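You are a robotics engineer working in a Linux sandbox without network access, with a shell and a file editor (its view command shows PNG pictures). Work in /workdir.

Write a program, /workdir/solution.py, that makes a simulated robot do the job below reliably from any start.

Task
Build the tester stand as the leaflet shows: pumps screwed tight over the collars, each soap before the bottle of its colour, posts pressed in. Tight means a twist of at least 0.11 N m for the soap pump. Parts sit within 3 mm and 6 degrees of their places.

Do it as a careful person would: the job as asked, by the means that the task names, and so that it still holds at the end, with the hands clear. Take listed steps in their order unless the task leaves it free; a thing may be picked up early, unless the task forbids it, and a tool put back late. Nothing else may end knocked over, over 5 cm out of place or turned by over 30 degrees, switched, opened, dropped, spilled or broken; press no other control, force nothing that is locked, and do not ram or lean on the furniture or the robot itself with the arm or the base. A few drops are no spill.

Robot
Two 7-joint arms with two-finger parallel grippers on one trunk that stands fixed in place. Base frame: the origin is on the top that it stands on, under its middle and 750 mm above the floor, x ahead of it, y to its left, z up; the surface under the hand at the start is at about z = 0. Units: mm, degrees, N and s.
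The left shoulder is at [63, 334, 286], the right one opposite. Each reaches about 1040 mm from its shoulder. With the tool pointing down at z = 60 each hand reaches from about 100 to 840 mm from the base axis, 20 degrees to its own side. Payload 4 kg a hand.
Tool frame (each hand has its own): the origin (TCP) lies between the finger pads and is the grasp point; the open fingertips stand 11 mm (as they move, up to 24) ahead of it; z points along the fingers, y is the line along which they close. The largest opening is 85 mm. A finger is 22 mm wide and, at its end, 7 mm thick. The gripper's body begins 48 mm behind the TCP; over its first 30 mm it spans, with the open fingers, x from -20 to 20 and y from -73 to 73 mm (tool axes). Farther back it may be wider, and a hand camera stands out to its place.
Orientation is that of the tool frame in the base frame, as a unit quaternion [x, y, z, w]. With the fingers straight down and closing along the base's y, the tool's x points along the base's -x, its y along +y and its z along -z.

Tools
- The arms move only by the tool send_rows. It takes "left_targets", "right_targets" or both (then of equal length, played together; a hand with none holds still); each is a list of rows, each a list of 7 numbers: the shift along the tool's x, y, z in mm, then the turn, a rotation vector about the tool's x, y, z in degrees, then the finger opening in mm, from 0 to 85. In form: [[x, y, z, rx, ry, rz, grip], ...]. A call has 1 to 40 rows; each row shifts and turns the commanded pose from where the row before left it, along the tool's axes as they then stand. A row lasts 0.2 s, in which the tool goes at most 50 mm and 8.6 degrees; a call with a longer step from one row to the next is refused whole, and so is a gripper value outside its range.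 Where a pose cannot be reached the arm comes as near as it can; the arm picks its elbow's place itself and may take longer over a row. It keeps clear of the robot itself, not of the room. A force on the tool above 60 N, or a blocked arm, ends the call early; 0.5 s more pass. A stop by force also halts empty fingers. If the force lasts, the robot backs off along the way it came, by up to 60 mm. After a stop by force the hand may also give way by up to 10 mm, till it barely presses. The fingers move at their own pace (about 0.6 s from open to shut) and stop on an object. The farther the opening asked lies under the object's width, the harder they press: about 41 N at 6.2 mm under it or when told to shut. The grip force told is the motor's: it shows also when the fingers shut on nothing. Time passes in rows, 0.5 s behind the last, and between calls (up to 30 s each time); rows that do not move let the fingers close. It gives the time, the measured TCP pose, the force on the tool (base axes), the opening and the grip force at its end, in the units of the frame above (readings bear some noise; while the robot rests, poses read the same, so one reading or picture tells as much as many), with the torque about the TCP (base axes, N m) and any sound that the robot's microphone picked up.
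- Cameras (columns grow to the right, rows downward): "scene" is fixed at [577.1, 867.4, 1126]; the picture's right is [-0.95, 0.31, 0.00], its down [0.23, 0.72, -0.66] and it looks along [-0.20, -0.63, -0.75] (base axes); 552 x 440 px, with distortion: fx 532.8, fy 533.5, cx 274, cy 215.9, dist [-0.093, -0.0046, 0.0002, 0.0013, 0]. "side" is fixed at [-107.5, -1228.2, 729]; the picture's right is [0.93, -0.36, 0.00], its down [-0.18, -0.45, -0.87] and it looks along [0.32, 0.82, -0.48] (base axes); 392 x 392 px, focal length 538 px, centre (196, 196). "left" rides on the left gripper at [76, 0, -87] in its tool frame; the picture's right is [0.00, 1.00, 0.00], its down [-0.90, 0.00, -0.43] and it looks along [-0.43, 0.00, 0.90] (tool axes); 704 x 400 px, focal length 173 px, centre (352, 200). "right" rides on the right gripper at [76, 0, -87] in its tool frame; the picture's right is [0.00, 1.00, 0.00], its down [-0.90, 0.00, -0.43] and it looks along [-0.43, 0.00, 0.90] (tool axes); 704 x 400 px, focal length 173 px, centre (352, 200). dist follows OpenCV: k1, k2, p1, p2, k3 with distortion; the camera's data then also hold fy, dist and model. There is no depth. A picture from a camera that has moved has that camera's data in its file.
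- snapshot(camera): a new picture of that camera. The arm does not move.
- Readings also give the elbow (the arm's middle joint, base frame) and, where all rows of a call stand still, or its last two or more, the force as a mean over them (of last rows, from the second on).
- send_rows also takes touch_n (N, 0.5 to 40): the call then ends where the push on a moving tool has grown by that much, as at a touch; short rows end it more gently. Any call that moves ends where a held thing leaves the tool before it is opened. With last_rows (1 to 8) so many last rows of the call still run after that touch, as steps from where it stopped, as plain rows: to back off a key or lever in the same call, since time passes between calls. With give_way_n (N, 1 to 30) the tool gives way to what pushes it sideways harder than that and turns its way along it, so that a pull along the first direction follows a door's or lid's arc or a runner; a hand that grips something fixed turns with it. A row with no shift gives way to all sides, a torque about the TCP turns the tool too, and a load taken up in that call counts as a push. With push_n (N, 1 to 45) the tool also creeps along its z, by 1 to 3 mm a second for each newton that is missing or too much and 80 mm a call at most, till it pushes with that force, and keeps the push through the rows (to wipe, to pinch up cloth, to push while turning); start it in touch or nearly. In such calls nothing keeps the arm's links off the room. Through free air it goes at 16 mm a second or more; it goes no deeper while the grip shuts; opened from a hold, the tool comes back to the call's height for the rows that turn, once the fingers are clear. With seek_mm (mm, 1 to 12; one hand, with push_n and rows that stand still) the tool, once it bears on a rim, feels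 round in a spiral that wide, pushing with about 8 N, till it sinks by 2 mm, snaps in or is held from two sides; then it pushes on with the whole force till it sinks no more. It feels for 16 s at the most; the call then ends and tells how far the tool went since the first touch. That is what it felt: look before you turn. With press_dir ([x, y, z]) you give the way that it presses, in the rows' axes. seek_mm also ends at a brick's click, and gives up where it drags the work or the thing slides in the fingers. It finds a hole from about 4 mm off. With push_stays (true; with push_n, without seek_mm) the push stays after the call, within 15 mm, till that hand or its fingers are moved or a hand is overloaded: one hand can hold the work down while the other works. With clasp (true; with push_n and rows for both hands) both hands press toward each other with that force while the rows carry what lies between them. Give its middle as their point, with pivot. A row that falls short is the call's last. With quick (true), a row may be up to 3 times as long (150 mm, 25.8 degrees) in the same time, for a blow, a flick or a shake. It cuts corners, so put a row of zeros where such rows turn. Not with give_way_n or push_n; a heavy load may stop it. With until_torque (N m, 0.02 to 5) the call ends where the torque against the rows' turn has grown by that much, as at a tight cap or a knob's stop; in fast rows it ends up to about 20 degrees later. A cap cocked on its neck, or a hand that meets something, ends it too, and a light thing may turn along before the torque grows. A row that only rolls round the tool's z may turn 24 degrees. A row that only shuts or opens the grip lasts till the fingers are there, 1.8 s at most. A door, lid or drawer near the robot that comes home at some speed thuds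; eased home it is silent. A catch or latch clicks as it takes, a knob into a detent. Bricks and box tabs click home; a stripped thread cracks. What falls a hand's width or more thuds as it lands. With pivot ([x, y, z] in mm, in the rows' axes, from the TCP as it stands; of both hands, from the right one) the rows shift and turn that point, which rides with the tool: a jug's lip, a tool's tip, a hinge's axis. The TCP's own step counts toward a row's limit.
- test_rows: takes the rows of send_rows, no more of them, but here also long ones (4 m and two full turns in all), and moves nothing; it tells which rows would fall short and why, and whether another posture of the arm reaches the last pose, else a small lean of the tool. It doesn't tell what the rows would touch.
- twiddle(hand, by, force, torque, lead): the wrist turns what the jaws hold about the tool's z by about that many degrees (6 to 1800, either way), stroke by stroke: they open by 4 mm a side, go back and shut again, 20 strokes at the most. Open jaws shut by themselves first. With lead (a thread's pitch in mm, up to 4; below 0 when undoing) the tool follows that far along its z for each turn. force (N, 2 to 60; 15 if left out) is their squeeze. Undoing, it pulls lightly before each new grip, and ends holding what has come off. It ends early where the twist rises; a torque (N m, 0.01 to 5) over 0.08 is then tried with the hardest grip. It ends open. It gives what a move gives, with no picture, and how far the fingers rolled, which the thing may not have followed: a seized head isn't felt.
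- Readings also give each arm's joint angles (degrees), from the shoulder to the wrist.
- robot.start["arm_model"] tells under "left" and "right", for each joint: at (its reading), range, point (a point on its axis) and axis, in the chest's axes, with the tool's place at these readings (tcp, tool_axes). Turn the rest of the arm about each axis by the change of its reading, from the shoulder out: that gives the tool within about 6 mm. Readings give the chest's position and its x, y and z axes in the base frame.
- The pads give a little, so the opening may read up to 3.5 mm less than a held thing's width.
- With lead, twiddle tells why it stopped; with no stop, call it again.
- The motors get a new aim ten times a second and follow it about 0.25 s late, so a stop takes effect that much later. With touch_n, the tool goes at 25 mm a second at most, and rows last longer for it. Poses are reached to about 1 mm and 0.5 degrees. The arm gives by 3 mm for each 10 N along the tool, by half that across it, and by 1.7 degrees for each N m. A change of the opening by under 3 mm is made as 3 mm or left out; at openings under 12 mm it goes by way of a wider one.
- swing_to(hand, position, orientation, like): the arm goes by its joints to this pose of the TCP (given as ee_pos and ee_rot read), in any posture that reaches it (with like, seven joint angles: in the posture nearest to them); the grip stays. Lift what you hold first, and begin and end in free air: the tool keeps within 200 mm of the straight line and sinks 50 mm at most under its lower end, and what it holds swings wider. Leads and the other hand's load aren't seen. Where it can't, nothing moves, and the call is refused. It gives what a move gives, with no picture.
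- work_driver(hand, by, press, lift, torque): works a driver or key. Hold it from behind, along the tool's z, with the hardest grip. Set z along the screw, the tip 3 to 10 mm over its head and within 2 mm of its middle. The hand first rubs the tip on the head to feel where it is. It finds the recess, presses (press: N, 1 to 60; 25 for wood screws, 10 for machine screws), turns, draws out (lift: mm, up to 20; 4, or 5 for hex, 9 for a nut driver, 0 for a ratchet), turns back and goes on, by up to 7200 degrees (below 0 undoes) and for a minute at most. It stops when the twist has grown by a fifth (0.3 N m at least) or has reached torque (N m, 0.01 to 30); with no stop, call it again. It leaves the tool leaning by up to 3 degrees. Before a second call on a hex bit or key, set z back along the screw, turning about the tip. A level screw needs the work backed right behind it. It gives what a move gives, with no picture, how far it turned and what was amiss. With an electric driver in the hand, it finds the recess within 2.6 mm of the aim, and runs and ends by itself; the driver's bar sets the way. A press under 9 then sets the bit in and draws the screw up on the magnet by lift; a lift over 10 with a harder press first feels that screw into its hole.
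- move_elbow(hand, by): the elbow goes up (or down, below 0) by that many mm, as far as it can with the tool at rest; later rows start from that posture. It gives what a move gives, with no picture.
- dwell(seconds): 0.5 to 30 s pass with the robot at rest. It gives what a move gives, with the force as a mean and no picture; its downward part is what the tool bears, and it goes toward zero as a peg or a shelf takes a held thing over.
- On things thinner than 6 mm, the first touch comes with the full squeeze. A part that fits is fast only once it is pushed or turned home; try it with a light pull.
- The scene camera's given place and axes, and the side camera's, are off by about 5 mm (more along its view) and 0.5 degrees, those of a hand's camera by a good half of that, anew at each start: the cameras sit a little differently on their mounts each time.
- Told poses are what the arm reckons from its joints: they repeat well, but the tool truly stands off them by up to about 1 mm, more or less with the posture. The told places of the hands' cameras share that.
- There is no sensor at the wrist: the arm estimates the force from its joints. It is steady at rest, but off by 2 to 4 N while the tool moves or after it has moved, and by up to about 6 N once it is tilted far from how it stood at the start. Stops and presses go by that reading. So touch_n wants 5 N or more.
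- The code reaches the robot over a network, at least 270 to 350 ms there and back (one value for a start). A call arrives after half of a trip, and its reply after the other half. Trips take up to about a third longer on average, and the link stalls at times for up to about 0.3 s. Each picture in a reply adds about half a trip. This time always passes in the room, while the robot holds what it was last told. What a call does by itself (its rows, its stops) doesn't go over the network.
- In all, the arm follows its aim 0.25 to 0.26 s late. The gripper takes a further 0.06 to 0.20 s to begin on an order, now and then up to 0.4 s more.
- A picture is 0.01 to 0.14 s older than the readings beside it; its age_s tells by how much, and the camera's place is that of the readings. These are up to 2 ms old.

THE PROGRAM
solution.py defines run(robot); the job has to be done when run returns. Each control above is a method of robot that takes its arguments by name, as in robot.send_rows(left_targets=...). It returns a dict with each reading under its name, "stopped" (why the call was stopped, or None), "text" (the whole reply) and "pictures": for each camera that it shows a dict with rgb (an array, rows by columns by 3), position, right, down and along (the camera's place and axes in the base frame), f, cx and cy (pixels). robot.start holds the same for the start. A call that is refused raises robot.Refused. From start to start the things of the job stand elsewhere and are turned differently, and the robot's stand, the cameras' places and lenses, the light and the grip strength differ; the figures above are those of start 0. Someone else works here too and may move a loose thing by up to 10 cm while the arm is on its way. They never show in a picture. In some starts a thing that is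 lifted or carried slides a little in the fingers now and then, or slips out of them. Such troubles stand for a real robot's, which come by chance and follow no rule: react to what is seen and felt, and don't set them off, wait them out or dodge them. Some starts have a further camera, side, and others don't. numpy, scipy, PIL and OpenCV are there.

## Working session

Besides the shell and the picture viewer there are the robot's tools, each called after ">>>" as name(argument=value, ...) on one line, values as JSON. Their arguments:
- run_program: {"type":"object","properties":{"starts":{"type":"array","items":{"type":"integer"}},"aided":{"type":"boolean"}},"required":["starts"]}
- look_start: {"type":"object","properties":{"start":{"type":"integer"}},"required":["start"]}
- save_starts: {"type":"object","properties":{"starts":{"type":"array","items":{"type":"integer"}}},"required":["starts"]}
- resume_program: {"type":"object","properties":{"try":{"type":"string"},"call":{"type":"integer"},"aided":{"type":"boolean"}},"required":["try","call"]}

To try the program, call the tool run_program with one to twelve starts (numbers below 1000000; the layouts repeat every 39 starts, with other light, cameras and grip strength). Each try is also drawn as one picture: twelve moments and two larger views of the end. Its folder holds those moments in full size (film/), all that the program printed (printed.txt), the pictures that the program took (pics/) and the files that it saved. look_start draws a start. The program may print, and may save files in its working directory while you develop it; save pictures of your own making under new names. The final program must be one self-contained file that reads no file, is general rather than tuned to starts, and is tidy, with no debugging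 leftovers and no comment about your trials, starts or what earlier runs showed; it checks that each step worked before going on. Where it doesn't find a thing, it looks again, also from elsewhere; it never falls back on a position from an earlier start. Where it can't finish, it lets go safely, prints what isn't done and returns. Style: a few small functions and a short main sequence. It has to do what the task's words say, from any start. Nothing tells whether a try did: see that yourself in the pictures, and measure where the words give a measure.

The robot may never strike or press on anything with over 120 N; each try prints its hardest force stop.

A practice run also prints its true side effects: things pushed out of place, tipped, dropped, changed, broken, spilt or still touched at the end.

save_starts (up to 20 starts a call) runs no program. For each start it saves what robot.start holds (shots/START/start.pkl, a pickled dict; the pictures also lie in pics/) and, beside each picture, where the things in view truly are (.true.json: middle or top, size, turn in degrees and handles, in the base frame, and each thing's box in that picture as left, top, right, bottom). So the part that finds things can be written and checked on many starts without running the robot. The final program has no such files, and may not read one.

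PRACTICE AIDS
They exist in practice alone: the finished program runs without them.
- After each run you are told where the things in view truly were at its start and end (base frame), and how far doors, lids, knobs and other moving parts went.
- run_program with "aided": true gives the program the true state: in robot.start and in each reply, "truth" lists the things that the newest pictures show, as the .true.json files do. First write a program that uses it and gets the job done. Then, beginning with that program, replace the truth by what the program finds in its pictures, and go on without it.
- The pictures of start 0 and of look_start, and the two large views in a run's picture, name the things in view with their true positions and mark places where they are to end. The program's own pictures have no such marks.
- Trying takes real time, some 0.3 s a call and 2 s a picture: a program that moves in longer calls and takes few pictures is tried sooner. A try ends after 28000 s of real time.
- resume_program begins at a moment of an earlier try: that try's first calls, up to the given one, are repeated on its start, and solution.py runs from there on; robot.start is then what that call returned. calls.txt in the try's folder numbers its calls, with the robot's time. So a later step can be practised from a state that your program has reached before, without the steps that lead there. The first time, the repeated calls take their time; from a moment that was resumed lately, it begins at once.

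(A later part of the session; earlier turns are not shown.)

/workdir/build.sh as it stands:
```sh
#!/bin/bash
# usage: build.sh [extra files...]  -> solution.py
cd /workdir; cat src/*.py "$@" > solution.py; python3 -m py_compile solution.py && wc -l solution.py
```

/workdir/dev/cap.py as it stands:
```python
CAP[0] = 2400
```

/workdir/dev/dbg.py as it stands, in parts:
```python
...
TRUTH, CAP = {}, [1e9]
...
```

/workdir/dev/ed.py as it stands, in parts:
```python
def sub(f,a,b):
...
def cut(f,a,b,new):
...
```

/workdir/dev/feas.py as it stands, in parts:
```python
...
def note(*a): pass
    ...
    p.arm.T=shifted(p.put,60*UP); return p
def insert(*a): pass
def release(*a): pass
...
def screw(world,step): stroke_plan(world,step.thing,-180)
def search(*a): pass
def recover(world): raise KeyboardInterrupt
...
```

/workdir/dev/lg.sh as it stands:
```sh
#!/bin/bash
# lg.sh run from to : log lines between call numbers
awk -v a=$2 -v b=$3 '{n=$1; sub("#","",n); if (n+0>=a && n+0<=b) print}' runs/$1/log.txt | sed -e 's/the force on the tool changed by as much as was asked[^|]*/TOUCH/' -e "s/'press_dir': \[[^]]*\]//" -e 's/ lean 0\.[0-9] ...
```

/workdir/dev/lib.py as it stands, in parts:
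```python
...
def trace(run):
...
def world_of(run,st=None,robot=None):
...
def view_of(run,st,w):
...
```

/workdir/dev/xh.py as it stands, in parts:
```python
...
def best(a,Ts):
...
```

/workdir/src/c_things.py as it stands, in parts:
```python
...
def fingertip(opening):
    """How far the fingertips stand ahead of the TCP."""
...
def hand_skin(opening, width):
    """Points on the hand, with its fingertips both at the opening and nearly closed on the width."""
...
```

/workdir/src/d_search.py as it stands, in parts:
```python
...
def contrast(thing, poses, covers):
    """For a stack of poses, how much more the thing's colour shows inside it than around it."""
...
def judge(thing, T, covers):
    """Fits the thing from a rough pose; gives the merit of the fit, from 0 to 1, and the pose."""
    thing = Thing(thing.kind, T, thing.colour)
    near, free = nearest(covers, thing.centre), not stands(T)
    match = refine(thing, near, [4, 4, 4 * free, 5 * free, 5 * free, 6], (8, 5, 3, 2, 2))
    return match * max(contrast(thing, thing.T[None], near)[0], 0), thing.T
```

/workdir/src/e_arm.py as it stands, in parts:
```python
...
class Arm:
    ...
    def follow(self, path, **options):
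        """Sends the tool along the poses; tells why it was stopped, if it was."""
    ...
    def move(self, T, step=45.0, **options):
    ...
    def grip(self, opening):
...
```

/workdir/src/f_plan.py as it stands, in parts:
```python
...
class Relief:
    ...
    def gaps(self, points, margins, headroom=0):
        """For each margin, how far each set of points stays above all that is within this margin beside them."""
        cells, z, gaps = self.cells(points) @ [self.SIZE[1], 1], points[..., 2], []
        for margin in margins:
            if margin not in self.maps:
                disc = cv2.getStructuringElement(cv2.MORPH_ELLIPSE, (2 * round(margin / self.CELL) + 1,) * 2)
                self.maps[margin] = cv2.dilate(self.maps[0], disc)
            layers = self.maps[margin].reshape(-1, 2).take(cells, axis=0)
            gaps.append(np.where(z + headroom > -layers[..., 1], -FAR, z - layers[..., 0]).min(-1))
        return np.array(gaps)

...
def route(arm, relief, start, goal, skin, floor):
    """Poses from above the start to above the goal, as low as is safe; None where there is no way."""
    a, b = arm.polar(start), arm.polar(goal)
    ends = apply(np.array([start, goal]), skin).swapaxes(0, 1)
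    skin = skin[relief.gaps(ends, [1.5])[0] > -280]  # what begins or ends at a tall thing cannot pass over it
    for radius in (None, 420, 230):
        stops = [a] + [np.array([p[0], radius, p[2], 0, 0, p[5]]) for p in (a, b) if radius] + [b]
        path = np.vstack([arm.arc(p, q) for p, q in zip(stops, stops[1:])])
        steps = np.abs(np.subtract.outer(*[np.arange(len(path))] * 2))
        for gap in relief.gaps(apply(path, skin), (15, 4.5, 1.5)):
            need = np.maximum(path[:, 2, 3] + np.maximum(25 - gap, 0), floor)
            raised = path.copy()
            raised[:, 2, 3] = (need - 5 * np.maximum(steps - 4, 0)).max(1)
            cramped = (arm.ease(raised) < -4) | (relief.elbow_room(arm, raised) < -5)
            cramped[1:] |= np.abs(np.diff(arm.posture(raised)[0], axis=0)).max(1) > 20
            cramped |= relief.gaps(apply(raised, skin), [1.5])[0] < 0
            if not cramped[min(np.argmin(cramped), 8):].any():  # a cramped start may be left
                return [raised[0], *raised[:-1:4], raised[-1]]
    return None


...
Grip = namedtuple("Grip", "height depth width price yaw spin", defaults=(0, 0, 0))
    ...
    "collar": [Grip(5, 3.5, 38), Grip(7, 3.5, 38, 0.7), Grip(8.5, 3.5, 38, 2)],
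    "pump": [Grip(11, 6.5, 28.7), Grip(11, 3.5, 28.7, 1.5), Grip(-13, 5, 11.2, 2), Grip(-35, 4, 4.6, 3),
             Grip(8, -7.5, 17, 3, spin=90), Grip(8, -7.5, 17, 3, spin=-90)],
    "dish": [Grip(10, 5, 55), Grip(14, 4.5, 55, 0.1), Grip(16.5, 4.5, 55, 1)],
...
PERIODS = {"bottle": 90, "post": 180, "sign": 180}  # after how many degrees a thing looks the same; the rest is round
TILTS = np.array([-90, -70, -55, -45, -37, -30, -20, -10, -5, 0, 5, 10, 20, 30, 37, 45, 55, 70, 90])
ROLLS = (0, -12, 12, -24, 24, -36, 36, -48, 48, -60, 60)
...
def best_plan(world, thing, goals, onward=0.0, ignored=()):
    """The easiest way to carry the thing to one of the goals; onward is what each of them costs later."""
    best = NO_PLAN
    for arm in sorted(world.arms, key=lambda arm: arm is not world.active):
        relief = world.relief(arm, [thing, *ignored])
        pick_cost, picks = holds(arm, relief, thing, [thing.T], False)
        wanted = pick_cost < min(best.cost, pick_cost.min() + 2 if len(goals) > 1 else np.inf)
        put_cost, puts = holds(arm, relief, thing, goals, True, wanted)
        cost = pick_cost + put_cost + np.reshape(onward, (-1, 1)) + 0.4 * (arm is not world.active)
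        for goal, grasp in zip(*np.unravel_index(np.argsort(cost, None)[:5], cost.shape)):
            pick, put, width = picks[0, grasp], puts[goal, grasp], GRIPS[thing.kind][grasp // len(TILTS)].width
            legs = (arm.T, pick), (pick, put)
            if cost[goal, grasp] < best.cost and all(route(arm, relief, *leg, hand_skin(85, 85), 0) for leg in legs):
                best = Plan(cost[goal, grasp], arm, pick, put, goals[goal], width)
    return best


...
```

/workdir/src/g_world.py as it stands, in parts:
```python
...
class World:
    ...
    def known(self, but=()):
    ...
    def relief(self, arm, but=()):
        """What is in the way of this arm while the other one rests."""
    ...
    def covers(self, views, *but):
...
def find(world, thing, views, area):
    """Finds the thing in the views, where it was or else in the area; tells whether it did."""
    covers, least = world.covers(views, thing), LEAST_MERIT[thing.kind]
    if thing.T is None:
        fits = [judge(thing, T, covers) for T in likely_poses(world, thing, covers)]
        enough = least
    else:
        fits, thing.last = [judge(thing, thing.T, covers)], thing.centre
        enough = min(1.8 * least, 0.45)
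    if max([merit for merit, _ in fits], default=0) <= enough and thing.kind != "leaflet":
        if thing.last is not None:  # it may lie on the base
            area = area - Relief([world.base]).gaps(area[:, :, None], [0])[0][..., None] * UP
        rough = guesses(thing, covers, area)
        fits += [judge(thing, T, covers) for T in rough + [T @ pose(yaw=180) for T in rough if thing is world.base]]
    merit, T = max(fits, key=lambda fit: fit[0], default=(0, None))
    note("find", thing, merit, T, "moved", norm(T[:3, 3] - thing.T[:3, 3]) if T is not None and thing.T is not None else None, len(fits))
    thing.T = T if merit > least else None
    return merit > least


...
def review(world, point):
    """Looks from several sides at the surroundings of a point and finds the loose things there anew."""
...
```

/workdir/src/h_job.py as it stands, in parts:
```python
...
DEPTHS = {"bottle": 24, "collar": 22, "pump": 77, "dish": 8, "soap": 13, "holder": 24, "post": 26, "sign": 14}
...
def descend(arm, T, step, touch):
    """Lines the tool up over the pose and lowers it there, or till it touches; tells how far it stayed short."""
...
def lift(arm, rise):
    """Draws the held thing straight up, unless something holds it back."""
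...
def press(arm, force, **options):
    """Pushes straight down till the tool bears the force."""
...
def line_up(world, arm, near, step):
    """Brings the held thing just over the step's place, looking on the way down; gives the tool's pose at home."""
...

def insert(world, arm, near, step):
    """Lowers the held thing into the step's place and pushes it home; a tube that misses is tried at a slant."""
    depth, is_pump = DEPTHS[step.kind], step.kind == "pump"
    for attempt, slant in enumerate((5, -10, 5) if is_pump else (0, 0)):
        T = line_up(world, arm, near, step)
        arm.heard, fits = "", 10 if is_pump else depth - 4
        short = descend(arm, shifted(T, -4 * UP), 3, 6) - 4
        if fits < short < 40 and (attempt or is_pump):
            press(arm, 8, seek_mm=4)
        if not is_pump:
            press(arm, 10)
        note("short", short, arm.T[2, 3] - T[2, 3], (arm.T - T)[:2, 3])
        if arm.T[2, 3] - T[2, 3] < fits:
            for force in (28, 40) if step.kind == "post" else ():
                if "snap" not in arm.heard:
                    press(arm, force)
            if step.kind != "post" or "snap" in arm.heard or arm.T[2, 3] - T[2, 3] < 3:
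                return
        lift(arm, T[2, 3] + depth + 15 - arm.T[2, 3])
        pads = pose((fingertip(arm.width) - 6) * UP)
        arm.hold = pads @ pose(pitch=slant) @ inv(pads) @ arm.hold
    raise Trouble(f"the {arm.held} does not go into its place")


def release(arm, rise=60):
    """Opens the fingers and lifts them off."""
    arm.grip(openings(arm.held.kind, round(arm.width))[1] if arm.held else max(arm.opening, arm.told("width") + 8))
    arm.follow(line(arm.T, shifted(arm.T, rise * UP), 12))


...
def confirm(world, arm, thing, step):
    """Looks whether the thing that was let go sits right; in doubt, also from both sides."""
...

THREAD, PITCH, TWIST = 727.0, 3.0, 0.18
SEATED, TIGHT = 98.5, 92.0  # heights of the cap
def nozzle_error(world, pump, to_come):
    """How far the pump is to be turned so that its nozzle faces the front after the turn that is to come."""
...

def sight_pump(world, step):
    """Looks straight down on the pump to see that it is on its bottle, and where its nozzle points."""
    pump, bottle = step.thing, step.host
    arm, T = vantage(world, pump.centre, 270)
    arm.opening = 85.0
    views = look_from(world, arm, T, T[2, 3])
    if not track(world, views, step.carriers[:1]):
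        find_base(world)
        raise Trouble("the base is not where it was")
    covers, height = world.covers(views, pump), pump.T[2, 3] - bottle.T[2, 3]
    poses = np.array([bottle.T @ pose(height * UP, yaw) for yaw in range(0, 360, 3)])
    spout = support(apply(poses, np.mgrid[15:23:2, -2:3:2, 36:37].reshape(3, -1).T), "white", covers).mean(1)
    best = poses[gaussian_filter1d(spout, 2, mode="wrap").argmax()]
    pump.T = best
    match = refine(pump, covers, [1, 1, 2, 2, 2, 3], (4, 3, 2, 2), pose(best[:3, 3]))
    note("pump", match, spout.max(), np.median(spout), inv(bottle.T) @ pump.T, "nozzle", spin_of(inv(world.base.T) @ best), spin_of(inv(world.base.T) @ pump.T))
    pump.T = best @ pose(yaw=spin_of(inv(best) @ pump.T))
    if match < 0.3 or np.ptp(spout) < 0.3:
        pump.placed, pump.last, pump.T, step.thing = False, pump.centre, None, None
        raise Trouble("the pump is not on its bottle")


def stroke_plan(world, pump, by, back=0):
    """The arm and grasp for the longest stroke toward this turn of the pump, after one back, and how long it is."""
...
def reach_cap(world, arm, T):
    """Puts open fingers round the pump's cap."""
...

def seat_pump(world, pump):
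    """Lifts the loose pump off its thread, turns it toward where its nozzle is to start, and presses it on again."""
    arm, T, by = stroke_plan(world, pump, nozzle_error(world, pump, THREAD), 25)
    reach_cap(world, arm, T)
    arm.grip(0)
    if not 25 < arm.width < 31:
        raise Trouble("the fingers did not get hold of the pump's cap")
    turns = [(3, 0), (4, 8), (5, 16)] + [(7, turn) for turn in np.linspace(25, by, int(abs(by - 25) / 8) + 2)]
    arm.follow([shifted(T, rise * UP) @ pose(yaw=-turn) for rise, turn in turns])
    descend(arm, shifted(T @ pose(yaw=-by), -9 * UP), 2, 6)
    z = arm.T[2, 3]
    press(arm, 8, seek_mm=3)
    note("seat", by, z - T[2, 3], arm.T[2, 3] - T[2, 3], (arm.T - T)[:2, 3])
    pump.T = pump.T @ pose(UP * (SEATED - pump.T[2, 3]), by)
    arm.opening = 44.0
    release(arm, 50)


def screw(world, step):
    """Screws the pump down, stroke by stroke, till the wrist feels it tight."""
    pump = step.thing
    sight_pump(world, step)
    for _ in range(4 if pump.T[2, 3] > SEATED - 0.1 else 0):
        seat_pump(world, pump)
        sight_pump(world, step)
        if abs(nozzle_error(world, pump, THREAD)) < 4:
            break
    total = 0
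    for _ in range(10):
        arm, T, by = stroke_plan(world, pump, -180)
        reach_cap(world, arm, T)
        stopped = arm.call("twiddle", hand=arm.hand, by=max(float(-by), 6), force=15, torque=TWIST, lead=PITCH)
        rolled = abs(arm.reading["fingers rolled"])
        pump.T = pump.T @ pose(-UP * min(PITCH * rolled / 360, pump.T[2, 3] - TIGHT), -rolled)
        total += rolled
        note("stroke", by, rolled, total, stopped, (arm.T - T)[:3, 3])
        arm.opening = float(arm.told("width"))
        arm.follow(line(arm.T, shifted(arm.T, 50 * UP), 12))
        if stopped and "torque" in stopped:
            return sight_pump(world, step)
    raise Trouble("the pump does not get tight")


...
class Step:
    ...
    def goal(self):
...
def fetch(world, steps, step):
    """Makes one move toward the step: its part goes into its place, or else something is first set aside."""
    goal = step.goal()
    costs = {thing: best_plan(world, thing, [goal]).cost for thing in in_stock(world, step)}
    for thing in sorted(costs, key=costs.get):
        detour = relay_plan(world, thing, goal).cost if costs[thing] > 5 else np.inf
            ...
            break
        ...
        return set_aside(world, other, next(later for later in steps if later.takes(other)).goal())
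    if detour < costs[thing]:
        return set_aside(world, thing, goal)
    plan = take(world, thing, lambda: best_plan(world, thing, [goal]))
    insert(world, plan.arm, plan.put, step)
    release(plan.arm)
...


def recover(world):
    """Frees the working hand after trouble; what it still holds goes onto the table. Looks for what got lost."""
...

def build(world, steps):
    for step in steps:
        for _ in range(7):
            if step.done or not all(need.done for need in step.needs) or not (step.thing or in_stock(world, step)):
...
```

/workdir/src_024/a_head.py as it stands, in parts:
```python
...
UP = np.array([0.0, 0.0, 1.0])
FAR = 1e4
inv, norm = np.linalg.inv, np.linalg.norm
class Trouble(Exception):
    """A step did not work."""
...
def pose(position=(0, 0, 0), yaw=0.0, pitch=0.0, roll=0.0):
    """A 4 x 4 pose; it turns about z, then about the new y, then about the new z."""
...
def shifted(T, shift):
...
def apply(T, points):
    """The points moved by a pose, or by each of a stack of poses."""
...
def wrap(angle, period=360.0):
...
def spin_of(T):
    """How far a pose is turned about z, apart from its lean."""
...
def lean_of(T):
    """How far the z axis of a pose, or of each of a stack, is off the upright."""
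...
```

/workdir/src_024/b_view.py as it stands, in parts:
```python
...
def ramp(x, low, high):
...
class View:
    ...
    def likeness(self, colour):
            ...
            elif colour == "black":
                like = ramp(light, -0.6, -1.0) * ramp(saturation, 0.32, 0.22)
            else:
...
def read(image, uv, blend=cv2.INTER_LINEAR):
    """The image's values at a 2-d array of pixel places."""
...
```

View /workdir/view/a.png

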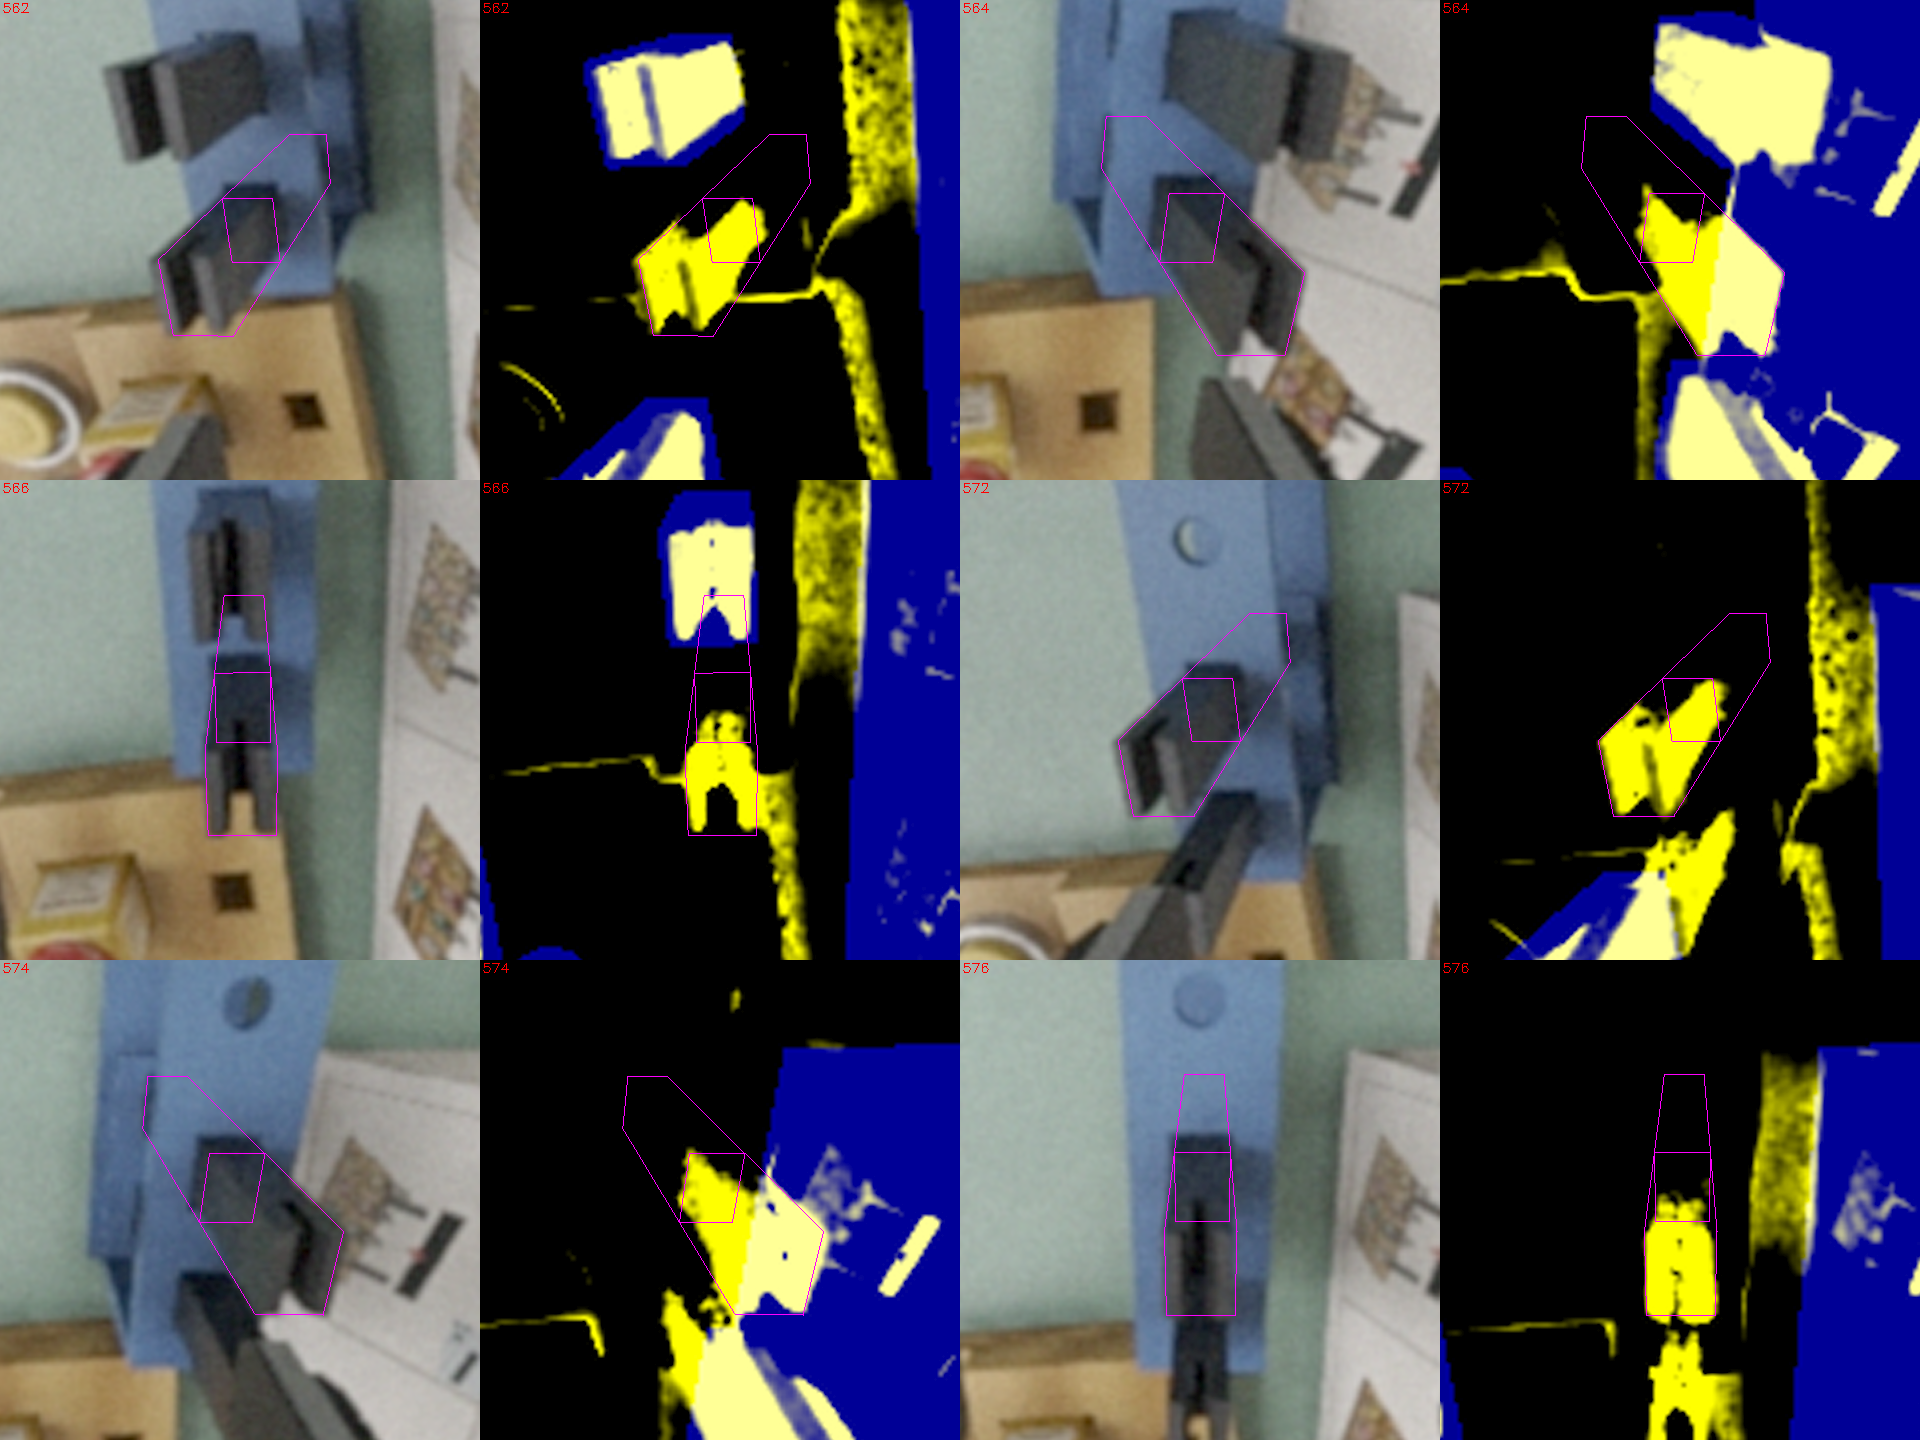

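```bash
cd /workdir; n=$(grep "STEP post" runs/025_start17/log.txt | head -1 | cut -d' ' -f1 | tr -d '#'); dev/lg.sh 025_start17 $((n+11)) $((n+24)) 190; for s in 6 7 8 13 14 15 16 17 18 20 22; do awk '/STEP/{k=$5 $6} / short /{if (k !~ /dish/) printf "%s %s ", substr(k,1,5), $5 "/" $6}' runs/025_start$s/log.txt; echo; done; grep -h -E " seat |nozzle" runs/025_start17/log.txt | cut -c1-150
```

```text
 541 t1752 r [482.0 85.9 223.5 yaw 87.8 lean 9.9] w16.0 F[-2.9 0.4 1.5] q3 -24 q7 38 
 542 r look
#542 t1752 hold post 0.75 [ 0.1 -0.1 1.9] -0.09
#542 t1752 track 1.00 [0.7 0.2] ERR [ 0.3 -1.1 -0. ] tilt 0 -0.10
 543 t1755 r T8 [481.2 85.2 183.6 yaw 87.7 lean 9.9] w16.0 F[-1.2 1.6 1.7] q3 -24 q7 38 
 544 r look
#544 t1755 hold post 0.52 [ 0. -0. 3.3] -0.03
#544 t1755 track 0.98 [-0. 0.3] ERR [ 0.5 -1.1 -0. ] tilt 0 0.10
 545 t1760 r T6 [481.4 85.6 150.3 yaw 87.7 lean 9.9] w16.0 F[-0.3 1.2 1.9] q3 -24 q7 38 stopped in row 15 (right hand): TOUCH
 546 t1761 r {'push_n': 10} [481.7 86.0 150.2 yaw 87.7 lean 9.8] w16.0 F[-2. 0.5 9.6] q3 -24 q7 38 
#546 t1761 short 4.62 4.52 [0.3 0.7]
 547 t1763 r {'push_n': 28} [481.9 86.5 148.7 yaw 87.7 lean 10.3] w16.0 F[-7.7 -4.4 28.1] q3 -24 q7 38 heard: snap
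 548 t1766 r [480.8 86.2 148.8 yaw 87.7 lean 10.4] w22.8 F[-1.8 1.7 1.2] q3 -24 q7 38 
 549 t1768 r [481.0 85.4 191.3 yaw 87.8 lean 9.9] w22.8 F[-0.1 1.8 -1.6] q3 -24 q7 38 
#549 t1768 STEP post at [100, 79] [505.3 254.5 4.0 yaw 89.9] [0.5] inf None
 550 t1772 r [506.9 249.9 273.1 yaw 89.7 lean 20.0] w84.8 F[-0.4 0. -0.3] q3 -25 q7 37 
 551 r look
#551 t1772 find post 0.25 [505.0 254.0 4.0 yaw 90.6] moved 0.46 1
#551 t1772 plan post [505.1 254.0 4.0 yaw 90.8] 0.52 right [505.1 249.2 142.4 yaw 90.8 lean 20.0] [473.3 -117.1 148.4 yaw 87.7 lean 20.0] 16
 552 t1776 r [434.8 248.5 211.9 yaw 90.7 lean 19.9] w84.8 F[-1.4 3. 0.2] q3 -25 q7 32 
 553 r look
 554 t1779 r [505.2 249.0 192.7 yaw 90.9 lean 20.1] w84.8 F[-0.3 0. 3. ] q3 -25 q7 38 
yello 0.01/-0.09 pinkb 0.30/0.20 tealb -0.20/-0.30 colla -0.10/-0.10 colla -0.40/-0.50 colla -0.40/-0.50 pumpa 4.62/4.62 pumpa 5.36/5.36 pumpa 3.78/3.78 yello -0.00/-0.10 pinks 0.40/0.40 teals 1.10/1.00 holde 0.20/0.00 posta 3.50/3.30 posta 3.41/3.21 signa 0.30/0.30 
yello 0.50/0.30 pinkb 0.10/-0.10 tealb 0.30/0.10 colla 0.10/-0.10 colla 0.30/0.20 colla 20.80/-0.20 pumpa 5.36/5.36 pumpa 4.79/4.79 pumpa -0.43/-0.43 yello 4.20/4.00 pinks 0.70/0.50 teals 1.40/1.30 holde 0.10/0.00 posta 4.67/4.47 posta 25.35/4.95 signa -0.00/-0.00 
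yello 0.40/0.20 pinkb 0.30/0.20 tealb -0.10/-0.20 colla -0.10/-0.20 colla -0.10/-0.20 colla 0.10/0.00 pumpa 3.84/3.84 pumpa -0.27/-0.27 pumpa 4.71/4.71 yello 0.80/0.70 pinks 1.79/1.59 teals 1.90/1.70 holde 0.40/0.30 posta 21.80/1.10 posta 21.70/22.00 posta 1.30/1.10 signa 0.20/0.10 
yello -0.10/-0.10 pinkb 0.80/0.70 tealb 22.10/0.60 colla 21.70/0.20 colla 0.20/0.00 colla 0.00/-0.10 pumpa 5.61/5.61 pumpa 3.68/3.68 pumpa -0.64/-0.64 yello -0.10/-0.30 pinks 0.50/0.50 teals 0.20/-0.20 holde -1.74/-1.94 posta 3.73/3.53 posta 23.00/1.70 signa 0.70/0.70 
yello -0.00/-0.10 pinkb 0.30/0.20 tealb -0.10/-0.10 colla -0.10/-0.10 colla -0.30/-0.40 colla 0.00/-0.10 pumpa -0.22/-0.22 pumpa 4.87/4.87 pumpa 0.40/0.40 yello 0.10/-0.00 pinks -0.30/-0.50 teals 0.30/0.10 holde -0.30/-0.40 posta 26.00/5.20 posta 4.75/4.55 signa 0.20/0.10 
yello -0.10/-0.10 pinkb -0.10/-0.20 tealb -0.00/-0.00 colla 0.10/0.10 colla 0.20/0.10 colla -0.30/-0.40 pumpa -2.07/-2.07 pumpa -1.01/-1.01 pumpa 4.56/4.56 yello 0.10/-0.20 pinks 0.20/-0.10 teals 0.10/-0.30 holde -2.47/-2.57 posta 63.91/63.51 posta 24.16/2.26 
yello 0.10/0.10 pinkb 0.30/0.10 tealb -0.20/-0.30 colla -0.39/-0.29 colla -0.10/-0.10 colla 0.40/0.30 pumpa -1.23/-1.23 pumpa -0.46/-0.46 pumpa -0.63/-0.63 yello 0.00/-0.20 pinks 0.10/-0.30 teals 0.10/-0.00 holde -0.20/-0.30 posta 5.31/4.81 posta 4.93/4.73 signa 0.30/0.30 
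yello 0.20/0.10 pinkb -0.09/-0.09 tealb 0.10/0.10 colla -0.10/-0.20 colla 0.10/0.00 colla -0.30/-0.40 pumpa 5.17/5.17 pumpa 5.80/5.80 pumpa -1.37/-1.37 yello 2.66/2.56 pinks 0.50/0.50 teals 0.70/0.60 holde -0.29/-0.39 posta 4.62/4.52 posta 1.40/1.30 signa -0.00/-0.10 
yello 0.00/-0.10 pinkb 20.90/0.20 tealb 0.30/0.20 colla -0.10/-0.20 colla 0.10/-0.00 colla 0.30/0.10 pumpa -0.75/-0.75 pumpa -0.37/-0.37 pumpa 5.05/5.05 yello 0.00/-0.10 pinks -0.20/-0.30 teals 0.60/0.40 holde -0.30/-0.50 posta 24.49/4.29 posta 1.20/1.00 signa -0.10/-0.20 
yello 0.30/0.10 pinkb 0.00/0.00 tealb 0.10/0.10 colla 0.30/0.20 colla -0.10/-0.20 colla -0.10/-0.20 pumpa -2.13/-2.13 pumpa 5.32/5.32 pumpa 0.41/0.41 yello 0.10/-0.10 pinks 3.33/3.13 teals 0.40/0.30 holde 0.20/-0.00 posta 4.46/4.26 posta 23.94/3.64 signa -0.00/-0.00 
yello -0.20/-0.20 pinkb -0.00/-0.10 tealb 0.10/0.00 colla 0.00/-0.10 colla 0.10/-0.10 colla 0.40/0.30 pumpa 1.40/1.40 pumpa -0.97/-0.97 yello 0.30/0.20 pinks 0.30/0.10 teals 0.40/0.10 holde 21.10/-0.20 posta 1.40/1.30 posta 1.30/0.80 signa 0.10/0.10 
#154 t434 c55 pump 0.68 0.99  0.00 [1.1 -0.2 89.3 yaw -41.7 lean 1.2] nozzle 141.00 138.33
#160 t469 c56 seat 138.67 -3.73  -4.63 [2.6 0.6]
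#164 t475 c57 pump 0.92 0.99  0.00 [-0.3 0.4 87.2 yaw 85.4 lean 0.3] nozzle -93.00 -94.56
#170 t505 c57 seat 11.56 0.77  0.07 [ 1.4 -0.9]
#174 t512 c58 pump 1.00 0.99  0.00 [-0.0 0.5 87.2 yaw 84.3 lean 0.4] nozzle -96.00 -95.71
#180 t542 c59 seat 12.71 0.27  -0.33 [ 2.  -0.4]
#184 t548 c59 pump 0.92 0.99  0.00 [-0.2 0.3 87.2 yaw 80.3 lean 0.2] nozzle -99.00 -99.71
#190 t578 c60 seat 16.71 0.57  0.27 [ 2.  -1.3]
#194 t584 c61 pump 1.00 0.99  0.00 [-0.2 0.4 87.3 yaw 83.9 lean 0.2] nozzle -96.00 -96.14
#218 t698 c64 pump 0.99 0.99  0.00 [-0.2 0.5 81.9 yaw 77.1 lean 0.2] nozzle -102.00 -102.90
#239 t752 c70 pump 0.99 0.99  0.00 [0.0 0.1 87.9 yaw -93.2 lean 0.5] nozzle -93.00 -93.16
#245 t783 c71 seat 10.16 0.77  -0.13 [ 0.1 -1.4]
#249 t789 c71 pump 0.99 0.99  0.00 [0.8 -0.2 87.4 yaw -94.5 lean 0.2] nozzle -93.00 -94.51
#255 t820 c72 seat 11.51 0.37  -0.53 [1.2 0.1]
#259 t826 c73 pump 1.00 0.99  0.00 [-0.2 -0.3 87.1 yaw -98.0 lean 0.4] nozzle -99.00 -98.02
#265 t857 c73 seat 15.02 0.07  -0.43 [ 2.  -0.9]
#269 t864 c74 pump 1.00 0.99  0.00 [0.5 -0.5 87.3 yaw -94.9 lean 0.3] nozzle -93.00 -94.90
#275 t894 c74 seat 11.90 0.07  -0.53 [-1.3 -0.8]
#279 t901 c75 pump 1.00 0.99  0.00 [0.5 -0.5 87.3 yaw -97.9 lean 0.2] nozzle -96.00 -97.94
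#303 t1015 c79 pump 1.00 0.99  0.00 [-0.2 -0.3 82.0 yaw -107.2 lean 0.5] nozzle -108.00 -107.24
#343 t1123 c92 pump 0.98 0.99  0.00 [0.3 -0.5 87.9 yaw 167.8 lean 0.4] nozzle -102.00 -102.23
#349 t1153 c93 seat 19.23 0.67  -0.43 [ 0.5 -1.7]
#353 t1160 c93 pump 1.00 0.99  0.01 [0.3 0.0 87.5 yaw 169.2 lean 0.4] nozzle -102.00 -100.78
#359 t1191 c94 seat 17.78 1.07  0.17 [ 1.4 -0.5]
#363 t1198 c94 pump 1.00 0.99  0.01 [-0.0 -0.1 87.1 yaw 174.1 lean 0.0] nozzle -96.00 -95.85
#369 t1229 c95 seat 12.85 1.77  0.67 [1.4 0.2]
#373 t1235 c96 pump 1.00 0.99  0.00 [-0.5 0.4 87.2 yaw 168.5 lean 0.2] nozzle -102.00 -101.49
#379 t1267 c96 seat 18.49 0.57  -0.03 [ 1.  -0.4]
#383 t1273 c97 pump 0.98 0.99  0.02 [-0.1 0.0 87.2 yaw 171.7 lean 0.2] nozzle -99.00 -98.28
#405 t1388 c101 pump 0.99 0.99  0.00 [-0.0 0.2 81.4 yaw 163.5 lean 0.4] nozzle -108.00 -106.48
```

```bash
cd /workdir; ls runs/025_start17; cat runs/025_start17/printed.txt | head; ls runs/025_start17/*.json 2>/dev/null; python3 - <<'E'
exec(open('/workdir/dev/lib.py').read())
import collections
D=collections.defaultdict(list)
for s in (6,7,8,13,14,16,17,18,20):
    tr=trace(f'025_start{s}'); now={}
    for st in tr:
        for t in st['truth'] or []: now[t['name']]=t
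    b=next(t for t in now.values() if 'stand base' in t['name'])
    yaw=spin_of(tr[-1]['things'][0][1]); yaw+=wrap(b['turn']-yaw,90) if 'turn' in b else 0
    if s==6: print(b)
    B=pose([*b['centre'][:2],0],yaw)
    for t in now.values():
        p=apply(inv(B),np.array(t['centre'],float)); D[(t['name'].split()[-1] if t['name'].split()[-1].isalpha() else t['name'].split()[-2],int(round(p[0]/36)))].append(p)
for k,v in sorted(D.items()): print(k,len(v),np.median(v,0),np.std(v,0),np.min(v,0),np.max(v,0))
E
```

```text
calls.txt
film
film.png
log.txt
pics
printed.txt
solution.py
trace.pkl
world.pkl
not done: []
{'t': 1873.5, 'n': 599, 'pics': 137} 154
{'name': 'tester stand base', 'centre': [416.0, -44.0, 18.0], 'size': [310.0, 204.0, 36.0], 'yaw': -88.0, 'tilt': 0, 'foot_top_z': [0.0, 36.0]}
('base', 0) 9 [ 0.  0. 18.] [0. 0. 0.] [-0. -0. 18.] [ 0.  0. 18.]
('bottle', -3) 9 [-105.9   18.6   58. ] [0.4 0.5 0. ] [-106.6   18.    58. ] [-105.4   19.7   58. ]
('bottle', -1) 9 [-33.9  18.8  58. ] [0.5 0.4 0. ] [-34.9  18.3  58. ] [-33.3  19.5  58. ]
('bottle', 1) 9 [38.1 18.7 58. ] [0.4 0.4 0. ] [37.5 18.4 58. ] [38.7 19.7 58. ]
('collar', -3) 3 [-105.9   18.8   87. ] [0.2 0.6 0. ] [-106.2   18.4   87. ] [-105.9   19.7   87. ]
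('collar', -1) 3 [-34.2  18.5  87. ] [0.9 0.2 0. ] [-35.6  18.3  87. ] [-33.3  18.9  87. ]
('collar', 1) 3 [38.3 18.6 87. ] [0.3 0.3 0. ] [37.7 18.1 87. ] [38.4 18.7 87. ]
('dish', -3) 1 [-105.8  -63.    21. ] [0. 0. 0.] [-105.8  -63.    21. ] [-105.8  -63.    21. ]
('dish', -1) 1 [-33.4 -62.8  21. ] [0. 0. 0.] [-33.4 -62.8  21. ] [-33.4 -62.8  21. ]
('dish', 1) 7 [ 38.5 -62.9  21. ] [0.5 0.3 0. ] [ 37.4 -63.4  21. ] [ 38.7 -62.4  21. ]
('holder', 3) 9 [111.8  19.4  49. ] [0.3 0.7 0. ] [111.5  18.1  49. ] [112.3  20.3  49. ]
('pump', -3) 2 [-106.9   13.6   76. ] [0.2 0.1 0. ] [-107.2   13.6   76. ] [-106.7   13.7   76. ]
('pump', -1) 3 [-35.4  14.5  76. ] [1.1 0.2 0. ] [-35.7  14.4  76. ] [-33.3  14.8  76. ]
('pump', 1) 4 [37.  14.6 76. ] [0.7 0.2 0. ] [36.4 14.3 76. ] [38.1 14.7 76. ]
('sign', 0) 9 [ -0.1  79.5 167. ] [0.6 0.5 0. ] [ -1.1  79.  167. ] [  0.9  80.1 167. ]
('soap', -3) 9 [-105.8  -62.6   28. ] [0.7 0.6 0.6] [-106.8  -63.4   28. ] [-104.5  -61.6   30. ]
('soap', -1) 9 [-33.5 -62.4  28. ] [0.6 0.9 0. ] [-34.3 -63.6  28. ] [-32.4 -60.8  28. ]
('soap', 1) 9 [ 38.2 -61.8  28. ] [1.  0.8 0. ] [ 37.4 -63.3  28. ] [ 40.3 -60.5  28. ]
```

```bash
cd /workdir; cat > dev/t32.py <<'E'
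exec(open('/workdir/dev/lib.py').read())
import re
VAR=[(-0.6,-1.0,.32,.22),(-0.7,-1.0,.45,.33),(-0.8,-1.1,.45,.33),(-0.8,-1.1,.55,.42),(-0.9,-1.2,.55,.42)]
R=[]
for s in (6,7,8,13,14,15,16,17,18,20,22):
    run=f'025_start{s}'; tr=trace(run)
    ns=[int(l.split()[0][1:]) for l in open(f'runs/{run}/log.txt') if ' find post' in l and 'moved None' not in l and 'lean 0.0' in l]
    for k,n in enumerate(ns[:4]):
        i=next(i for i,x in enumerate(tr) if x['n']>=n); sts=tr[i-2*(k%2):i+1]; w=world_of(run,sts[-1]); vs=[view_of(run,x,w) for x in sts]
        p=min([t for t in w.known() if t.kind=='post'],key=lambda t:norm((t.T-vs[-1].tool)[:2,3])); cov=w.covers(vs,p); row=[]
        for a0,a1,s0,s1 in VAR:
            for v in vs:
                a,b,light=v.colour[...,0]+.14,v.colour[...,1]+.05,v.colour[...,2]
                v.maps['black']=(ramp(light,a0,a1)*ramp(np.hypot(a,b),s0,s1)).astype('f4')
            row.append(100*judge(p,p.T,cov)[0])
        R.append(row)
R=np.array(R); print(R.min(0),np.percentile(R,15,axis=0),np.median(R,0))
E
python3 dev/t32.py
```

```text
[0. 0. 0. 0. 0.] [11.4 17.4 16.5 15.3 14.2] [17.2 22.6 21.1 20.8 19.5]
```

```bash
cd /workdir; rm -rf src_025; cp -r src src_025; cat > /tmp/e.py <<'E'
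exec(open('/workdir/dev/ed.py').read())
sub('b_view.py','ramp(light, -0.6, -1.0) * ramp(saturation, 0.32, 0.22)','ramp(light, -0.7, -1.0) * ramp(saturation, 0.45, 0.33)')
sub('d_search.py','''    return match * max(contrast(thing, thing.T[None], near)[0], 0), thing.T
''','''    share = 0.45 if thing.kind == "post" and free else 1  # the rack leaves no more than this of a post in sight
    return share * match * max(contrast(thing, thing.T[None], near)[0], 0), thing.T
''')
sub('f_plan.py','z - layers[..., 0]).min(-1))','z - layers[..., 0]).min(-1, initial=FAR))')
sub('f_plan.py','''    ends = apply(np.array([start, goal]), skin).swapaxes(0, 1)
    skin = skin[relief.gaps(ends, [1.5])[0] > -280]  # what begins or ends at a tall thing cannot pass over it
''','''    skin = skin[relief.gaps(apply(start, skin)[:, None], [1.5])[0] > -280]  # what is by a tall thing has to leave it
''')
sub('f_plan.py','''Grip(-35, 4, 4.6, 3),
             Grip(8''','''Grip(-35, 4, 4.6, 3),
             Grip(-64, 4, 4.6, 3.5), Grip(8''')
sub('f_plan.py','TILTS = np.array([-90, -70, -55, -45, -37, -30, -20, -10, -5, 0, 5, 10, 20, 30, 37, 45, 55, 70, 90])',
 'TILTS = np.unique(np.outer([-1, 1], [0, 5, 10, 20, 30, 37, 45, 55, 70, 90, 105, 120]))')
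sub('f_plan.py','''            legs = (arm.T, pick), (pick, put)
            if cost[goal, grasp] < best.cost and all(route(arm, relief, *leg, hand_skin(85, 85), 0) for leg in legs):''',
'''            legs = (arm.T, pick, hand_skin(85, 85)), (pick, put, hand_skin(width, width))
            if cost[goal, grasp] < best.cost and all(route(arm, relief, *leg, 0) for leg in legs):''')
sub('g_world.py','''    merit, T = max(fits, key=lambda fit: fit[0], default=(0, None))
''','''
    def trust(fit):
        moved = thing.T is not None and norm(apply(fit[1], thing.middle) - thing.centre) > 40
        return fit[0] > least, fit[0] * (0.6 if moved else 1)

    merit, T = max(fits, key=trust, default=(0, None))
''')
cut('h_job.py','def insert(','def release(','''def push_home(arm, kind, T):
    """Presses what has entered its place down to the tool's pose T; tells whether that was all it needs."""
    if kind == "post":
        upright = lean_of(arm.T) > 130  # a hand that lies flat would press with its knuckles
        for force in (28, 40) if upright else ():
            if "snap" not in arm.heard:
                press(arm, force)
        return "snap" in arm.heard or upright and arm.T[2, 3] - T[2, 3] < 3
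    if kind != "pump" and arm.T[2, 3] - T[2, 3] > (1.2 if kind == "dish" else 2.5):
        press(arm, 10, seek_mm=3)
        note("sought", arm.T[2, 3] - T[2, 3], (arm.T - T)[:2, 3])
    return True


def insert(world, arm, near, step):
    """Lowers the held thing into the step's place; a tube that misses is tried at a slant. Tells whether it is home."""
    depth, is_pump = DEPTHS[step.kind], step.kind == "pump"
    for attempt, slant in enumerate((5, -10, 5) if is_pump else (0, 0, 0)):
        T = line_up(world, arm, near, step)
        arm.heard, fits = "", 10 if is_pump else depth - 3
        short = descend(arm, shifted(T, -4 * UP), 3, 6) - 4
        if fits < short < 40 and (attempt or is_pump):
            press(arm, 8, seek_mm=4)
        if not is_pump:
            press(arm, 10)
        note("short", short, arm.T[2, 3] - T[2, 3], (arm.T - T)[:2, 3])
        if arm.T[2, 3] - T[2, 3] < min(fits, 12):
            return push_home(arm, step.kind, T)
        lift(arm, T[2, 3] + depth + 15 - arm.T[2, 3])
        pads = pose((fingertip(arm.width) - 6) * UP)
        arm.hold = pads @ pose(pitch=slant) @ inv(pads) @ arm.hold
    raise Trouble(f"the {arm.held} does not go into its place")


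''')
cut('h_job.py','def seat_pump(','    total = 0','''def seat_pump(world, pump, turn):
    """Lifts the loose pump off its thread, turns it, and presses it on again."""
    arm, T, by = stroke_plan(world, pump, turn, 25)
    reach_cap(world, arm, T)
    arm.grip(0)
    if not 25 < arm.width < 31:
        raise Trouble("the fingers did not get hold of the pump's cap")
    start = arm.T[2, 3]
    arm.move(shifted(T, 8 * UP), 3)
    turns = np.r_[8, 16, np.linspace(25, by, int(abs(by - 25) / 8) + 2)]
    arm.follow([shifted(T, 8 * UP) @ pose(yaw=-turn) for turn in turns])
    descend(arm, shifted(T @ pose(yaw=-by), -9 * UP), 2, 6)
    z = arm.T[2, 3]
    press(arm, 8, seek_mm=3)
    note("seat", by, z - start, arm.T[2, 3] - start, (arm.T - T)[:2, 3])
    pump.T = rested(pump.T @ pose(UP * (arm.T[2, 3] - start), by))
    arm.opening = 44.0
    release(arm, 50)


def screw(world, step):
    """Screws the pump down, stroke by stroke, till the wrist feels it tight."""
    pump, lag = step.thing, 0
    sight_pump(world, step)
    for _ in range(5 if pump.T[2, 3] > SEATED - 0.1 else 0):
        seat_pump(world, pump, nozzle_error(world, pump, THREAD) + lag)
        expected = pump.T
        sight_pump(world, step)
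        lag = np.clip(spin_of(inv(pump.T) @ expected), -20, 20)
        note("lag", lag, nozzle_error(world, pump, THREAD), pump.T[2, 3])
        if abs(nozzle_error(world, pump, THREAD)) < 3.5 and pump.T[2, 3] < SEATED + 1:
            break
''')
sub('h_job.py','''def sight_pump(''','''def rested(T):
    """The pose of a loose pump near T: it is either seated on its thread or caught on the bottle's lip."""
    return shifted(T, UP * (SEATED + 5 * (T[2, 3] > SEATED + 2.5) - T[2, 3]))


def sight_pump(''')
sub('h_job.py','THREAD, PITCH, TWIST = 727.0','THREAD, PITCH, TWIST = 728.0')
sub('h_job.py','''    if detour < costs[thing]:''','''    if stuck:
        review(world, thing.centre)
        raise Trouble(f"no hand gets at the {thing}")
    if detour < costs[thing]:''')
cut('h_job.py','    insert(world, plan.arm, plan.put, step)','def recover(','''    home = insert(world, plan.arm, plan.put, step)
    release(plan.arm)
    if thing.kind == "pump":
        thing.T = rested(shifted(step.goal(), UP * (thing.T - step.goal())[2, 3]))
    elif thing.kind == "post":  # once it is fast in the base, it must not be taken again
        thing.T = step.goal()
    else:
        confirm(world, plan.arm, thing, step)
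    if home:
        thing.placed, step.thing, step.done = True, thing, thing.kind != "pump"


''')
sub('h_job.py','for _ in range(7):','for _ in range(9):')
E
cat dev/ed.py; python3 /tmp/e.py && ./build.sh dev/dbg.py dev/cap.py && sed -i 's/^def insert(\*a): pass/def insert(*a): return True/; s/^def search(\*a): pass/def search(*a): pass\ndef review(*a): pass/' dev/feas.py && ls dev/w*.pkl && (python3 dev/feas.py w37 w1 025s22 w4 > /tmp/f1 2>&1 & python3 dev/feas.py 025s6 025s7 w10 025s20 > /tmp/f2 2>&1; wait; cat /tmp/f1 /tmp/f2)
```

```text
def sub(f,a,b):
    f='/workdir/src/'+f; s=open(f).read(); assert s.count(a)==1,(f,a,s.count(a)); open(f,'w').write(s.replace(a,b))
def cut(f,a,b,new):
    f='/workdir/src/'+f; s=open(f).read(); assert s.count(a)==1,(f,a,s.count(a)); i=s.index(a); j=s.index(b,i) if b else len(s); open(f,'w').write(s[:i]+new+s[j:])
1688 solution.py
dev/w0.pkl
dev/w1.pkl
dev/w10.pkl
dev/w11.pkl
dev/w14.pkl
dev/w18.pkl
dev/w2.pkl
dev/w20.pkl
dev/w22.pkl
dev/w3.pkl
dev/w37.pkl
dev/w6.pkl
w37 cpu 56 left 0 pump@386,334 5.9l w29 h13 lean11 roll0 put15 relay | pump@318,443 4.9l w29 h6 lean46 roll0 put45 | pump@113,351 10.2r w5 h-63 lean16 roll12 put15 relay
w1 cpu 45 left 0 pump@290,520 11.0l w17 h8 lean12 roll2 put0 relay
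025s22 cpu 54 left 0 pump@380,363 5.6l w29 h11 lean2 roll0 put0 relay | pump@453,448 10.5l w17 h8 lean12 roll2 put0 relay
Traceback (most recent call last):
  File "/workdir/dev/feas.py", line 28, in <module>
    w=old_world(int(run[1:])) if run[0]=='w' else world_of(run.replace('s','_start'))
      ~~~~~~~~~^^^^^^^^^^^^^^
  File "/workdir/dev/feas.py", line 5, in old_world
    w=World(Stub(s)); L=pickle.load(open(f'/workdir/dev/w{s}.pkl','rb'))
                                    ~~~~^^^^^^^^^^^^^^^^^^^^^^^^^^^^^^^
FileNotFoundError: [Errno 2] No such file or directory: '/workdir/dev/w4.pkl'
025s6 cpu 52 left 0 pump@462,219 9.1r w17 h8 lean36 roll1 put0 relay | pump@410,445 7.9l w11 h-13 lean1 roll0 put0 relay
025s7 cpu 53 left 0 pump@228,442 5.5l w29 h6 lean45 roll0 put45 | pump@255,316 5.6r w29 h11 lean11 roll0 put0 relay | pump@546,369 9.9l w17 h8 lean12 roll1 put0 relay
w10 cpu 49 left 0 pump@207,334 5.4r w29 h9 lean12 roll0 put20 relay
025s20 cpu 53 left 0 pump@457,605 6.6l w29 h6 lean7 roll7 put53 relay | pump@294,360 7.9l w29 h12 lean20 roll12 put15 relay
```

```bash
cd /workdir; cat > /tmp/e.py <<'E'
exec(open('/workdir/dev/ed.py').read())
sub('h_job.py','arm.heard, fits = "", 10 if is_pump else depth - 3','arm.heard, fits = "", min(depth - 3, 10)')
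sub('h_job.py','< min(fits, 12):','< fits:')
E
python3 /tmp/e.py; cat > dev/only_survey.py <<'E'
def _build(world, steps):
    print("missing", [t for t in world.things if t.T is None])
    raise TimeUp
CAP[0] = 500
E
./build.sh dev/dbg.py dev/only_survey.py
```

```text
1691 solution.py
```

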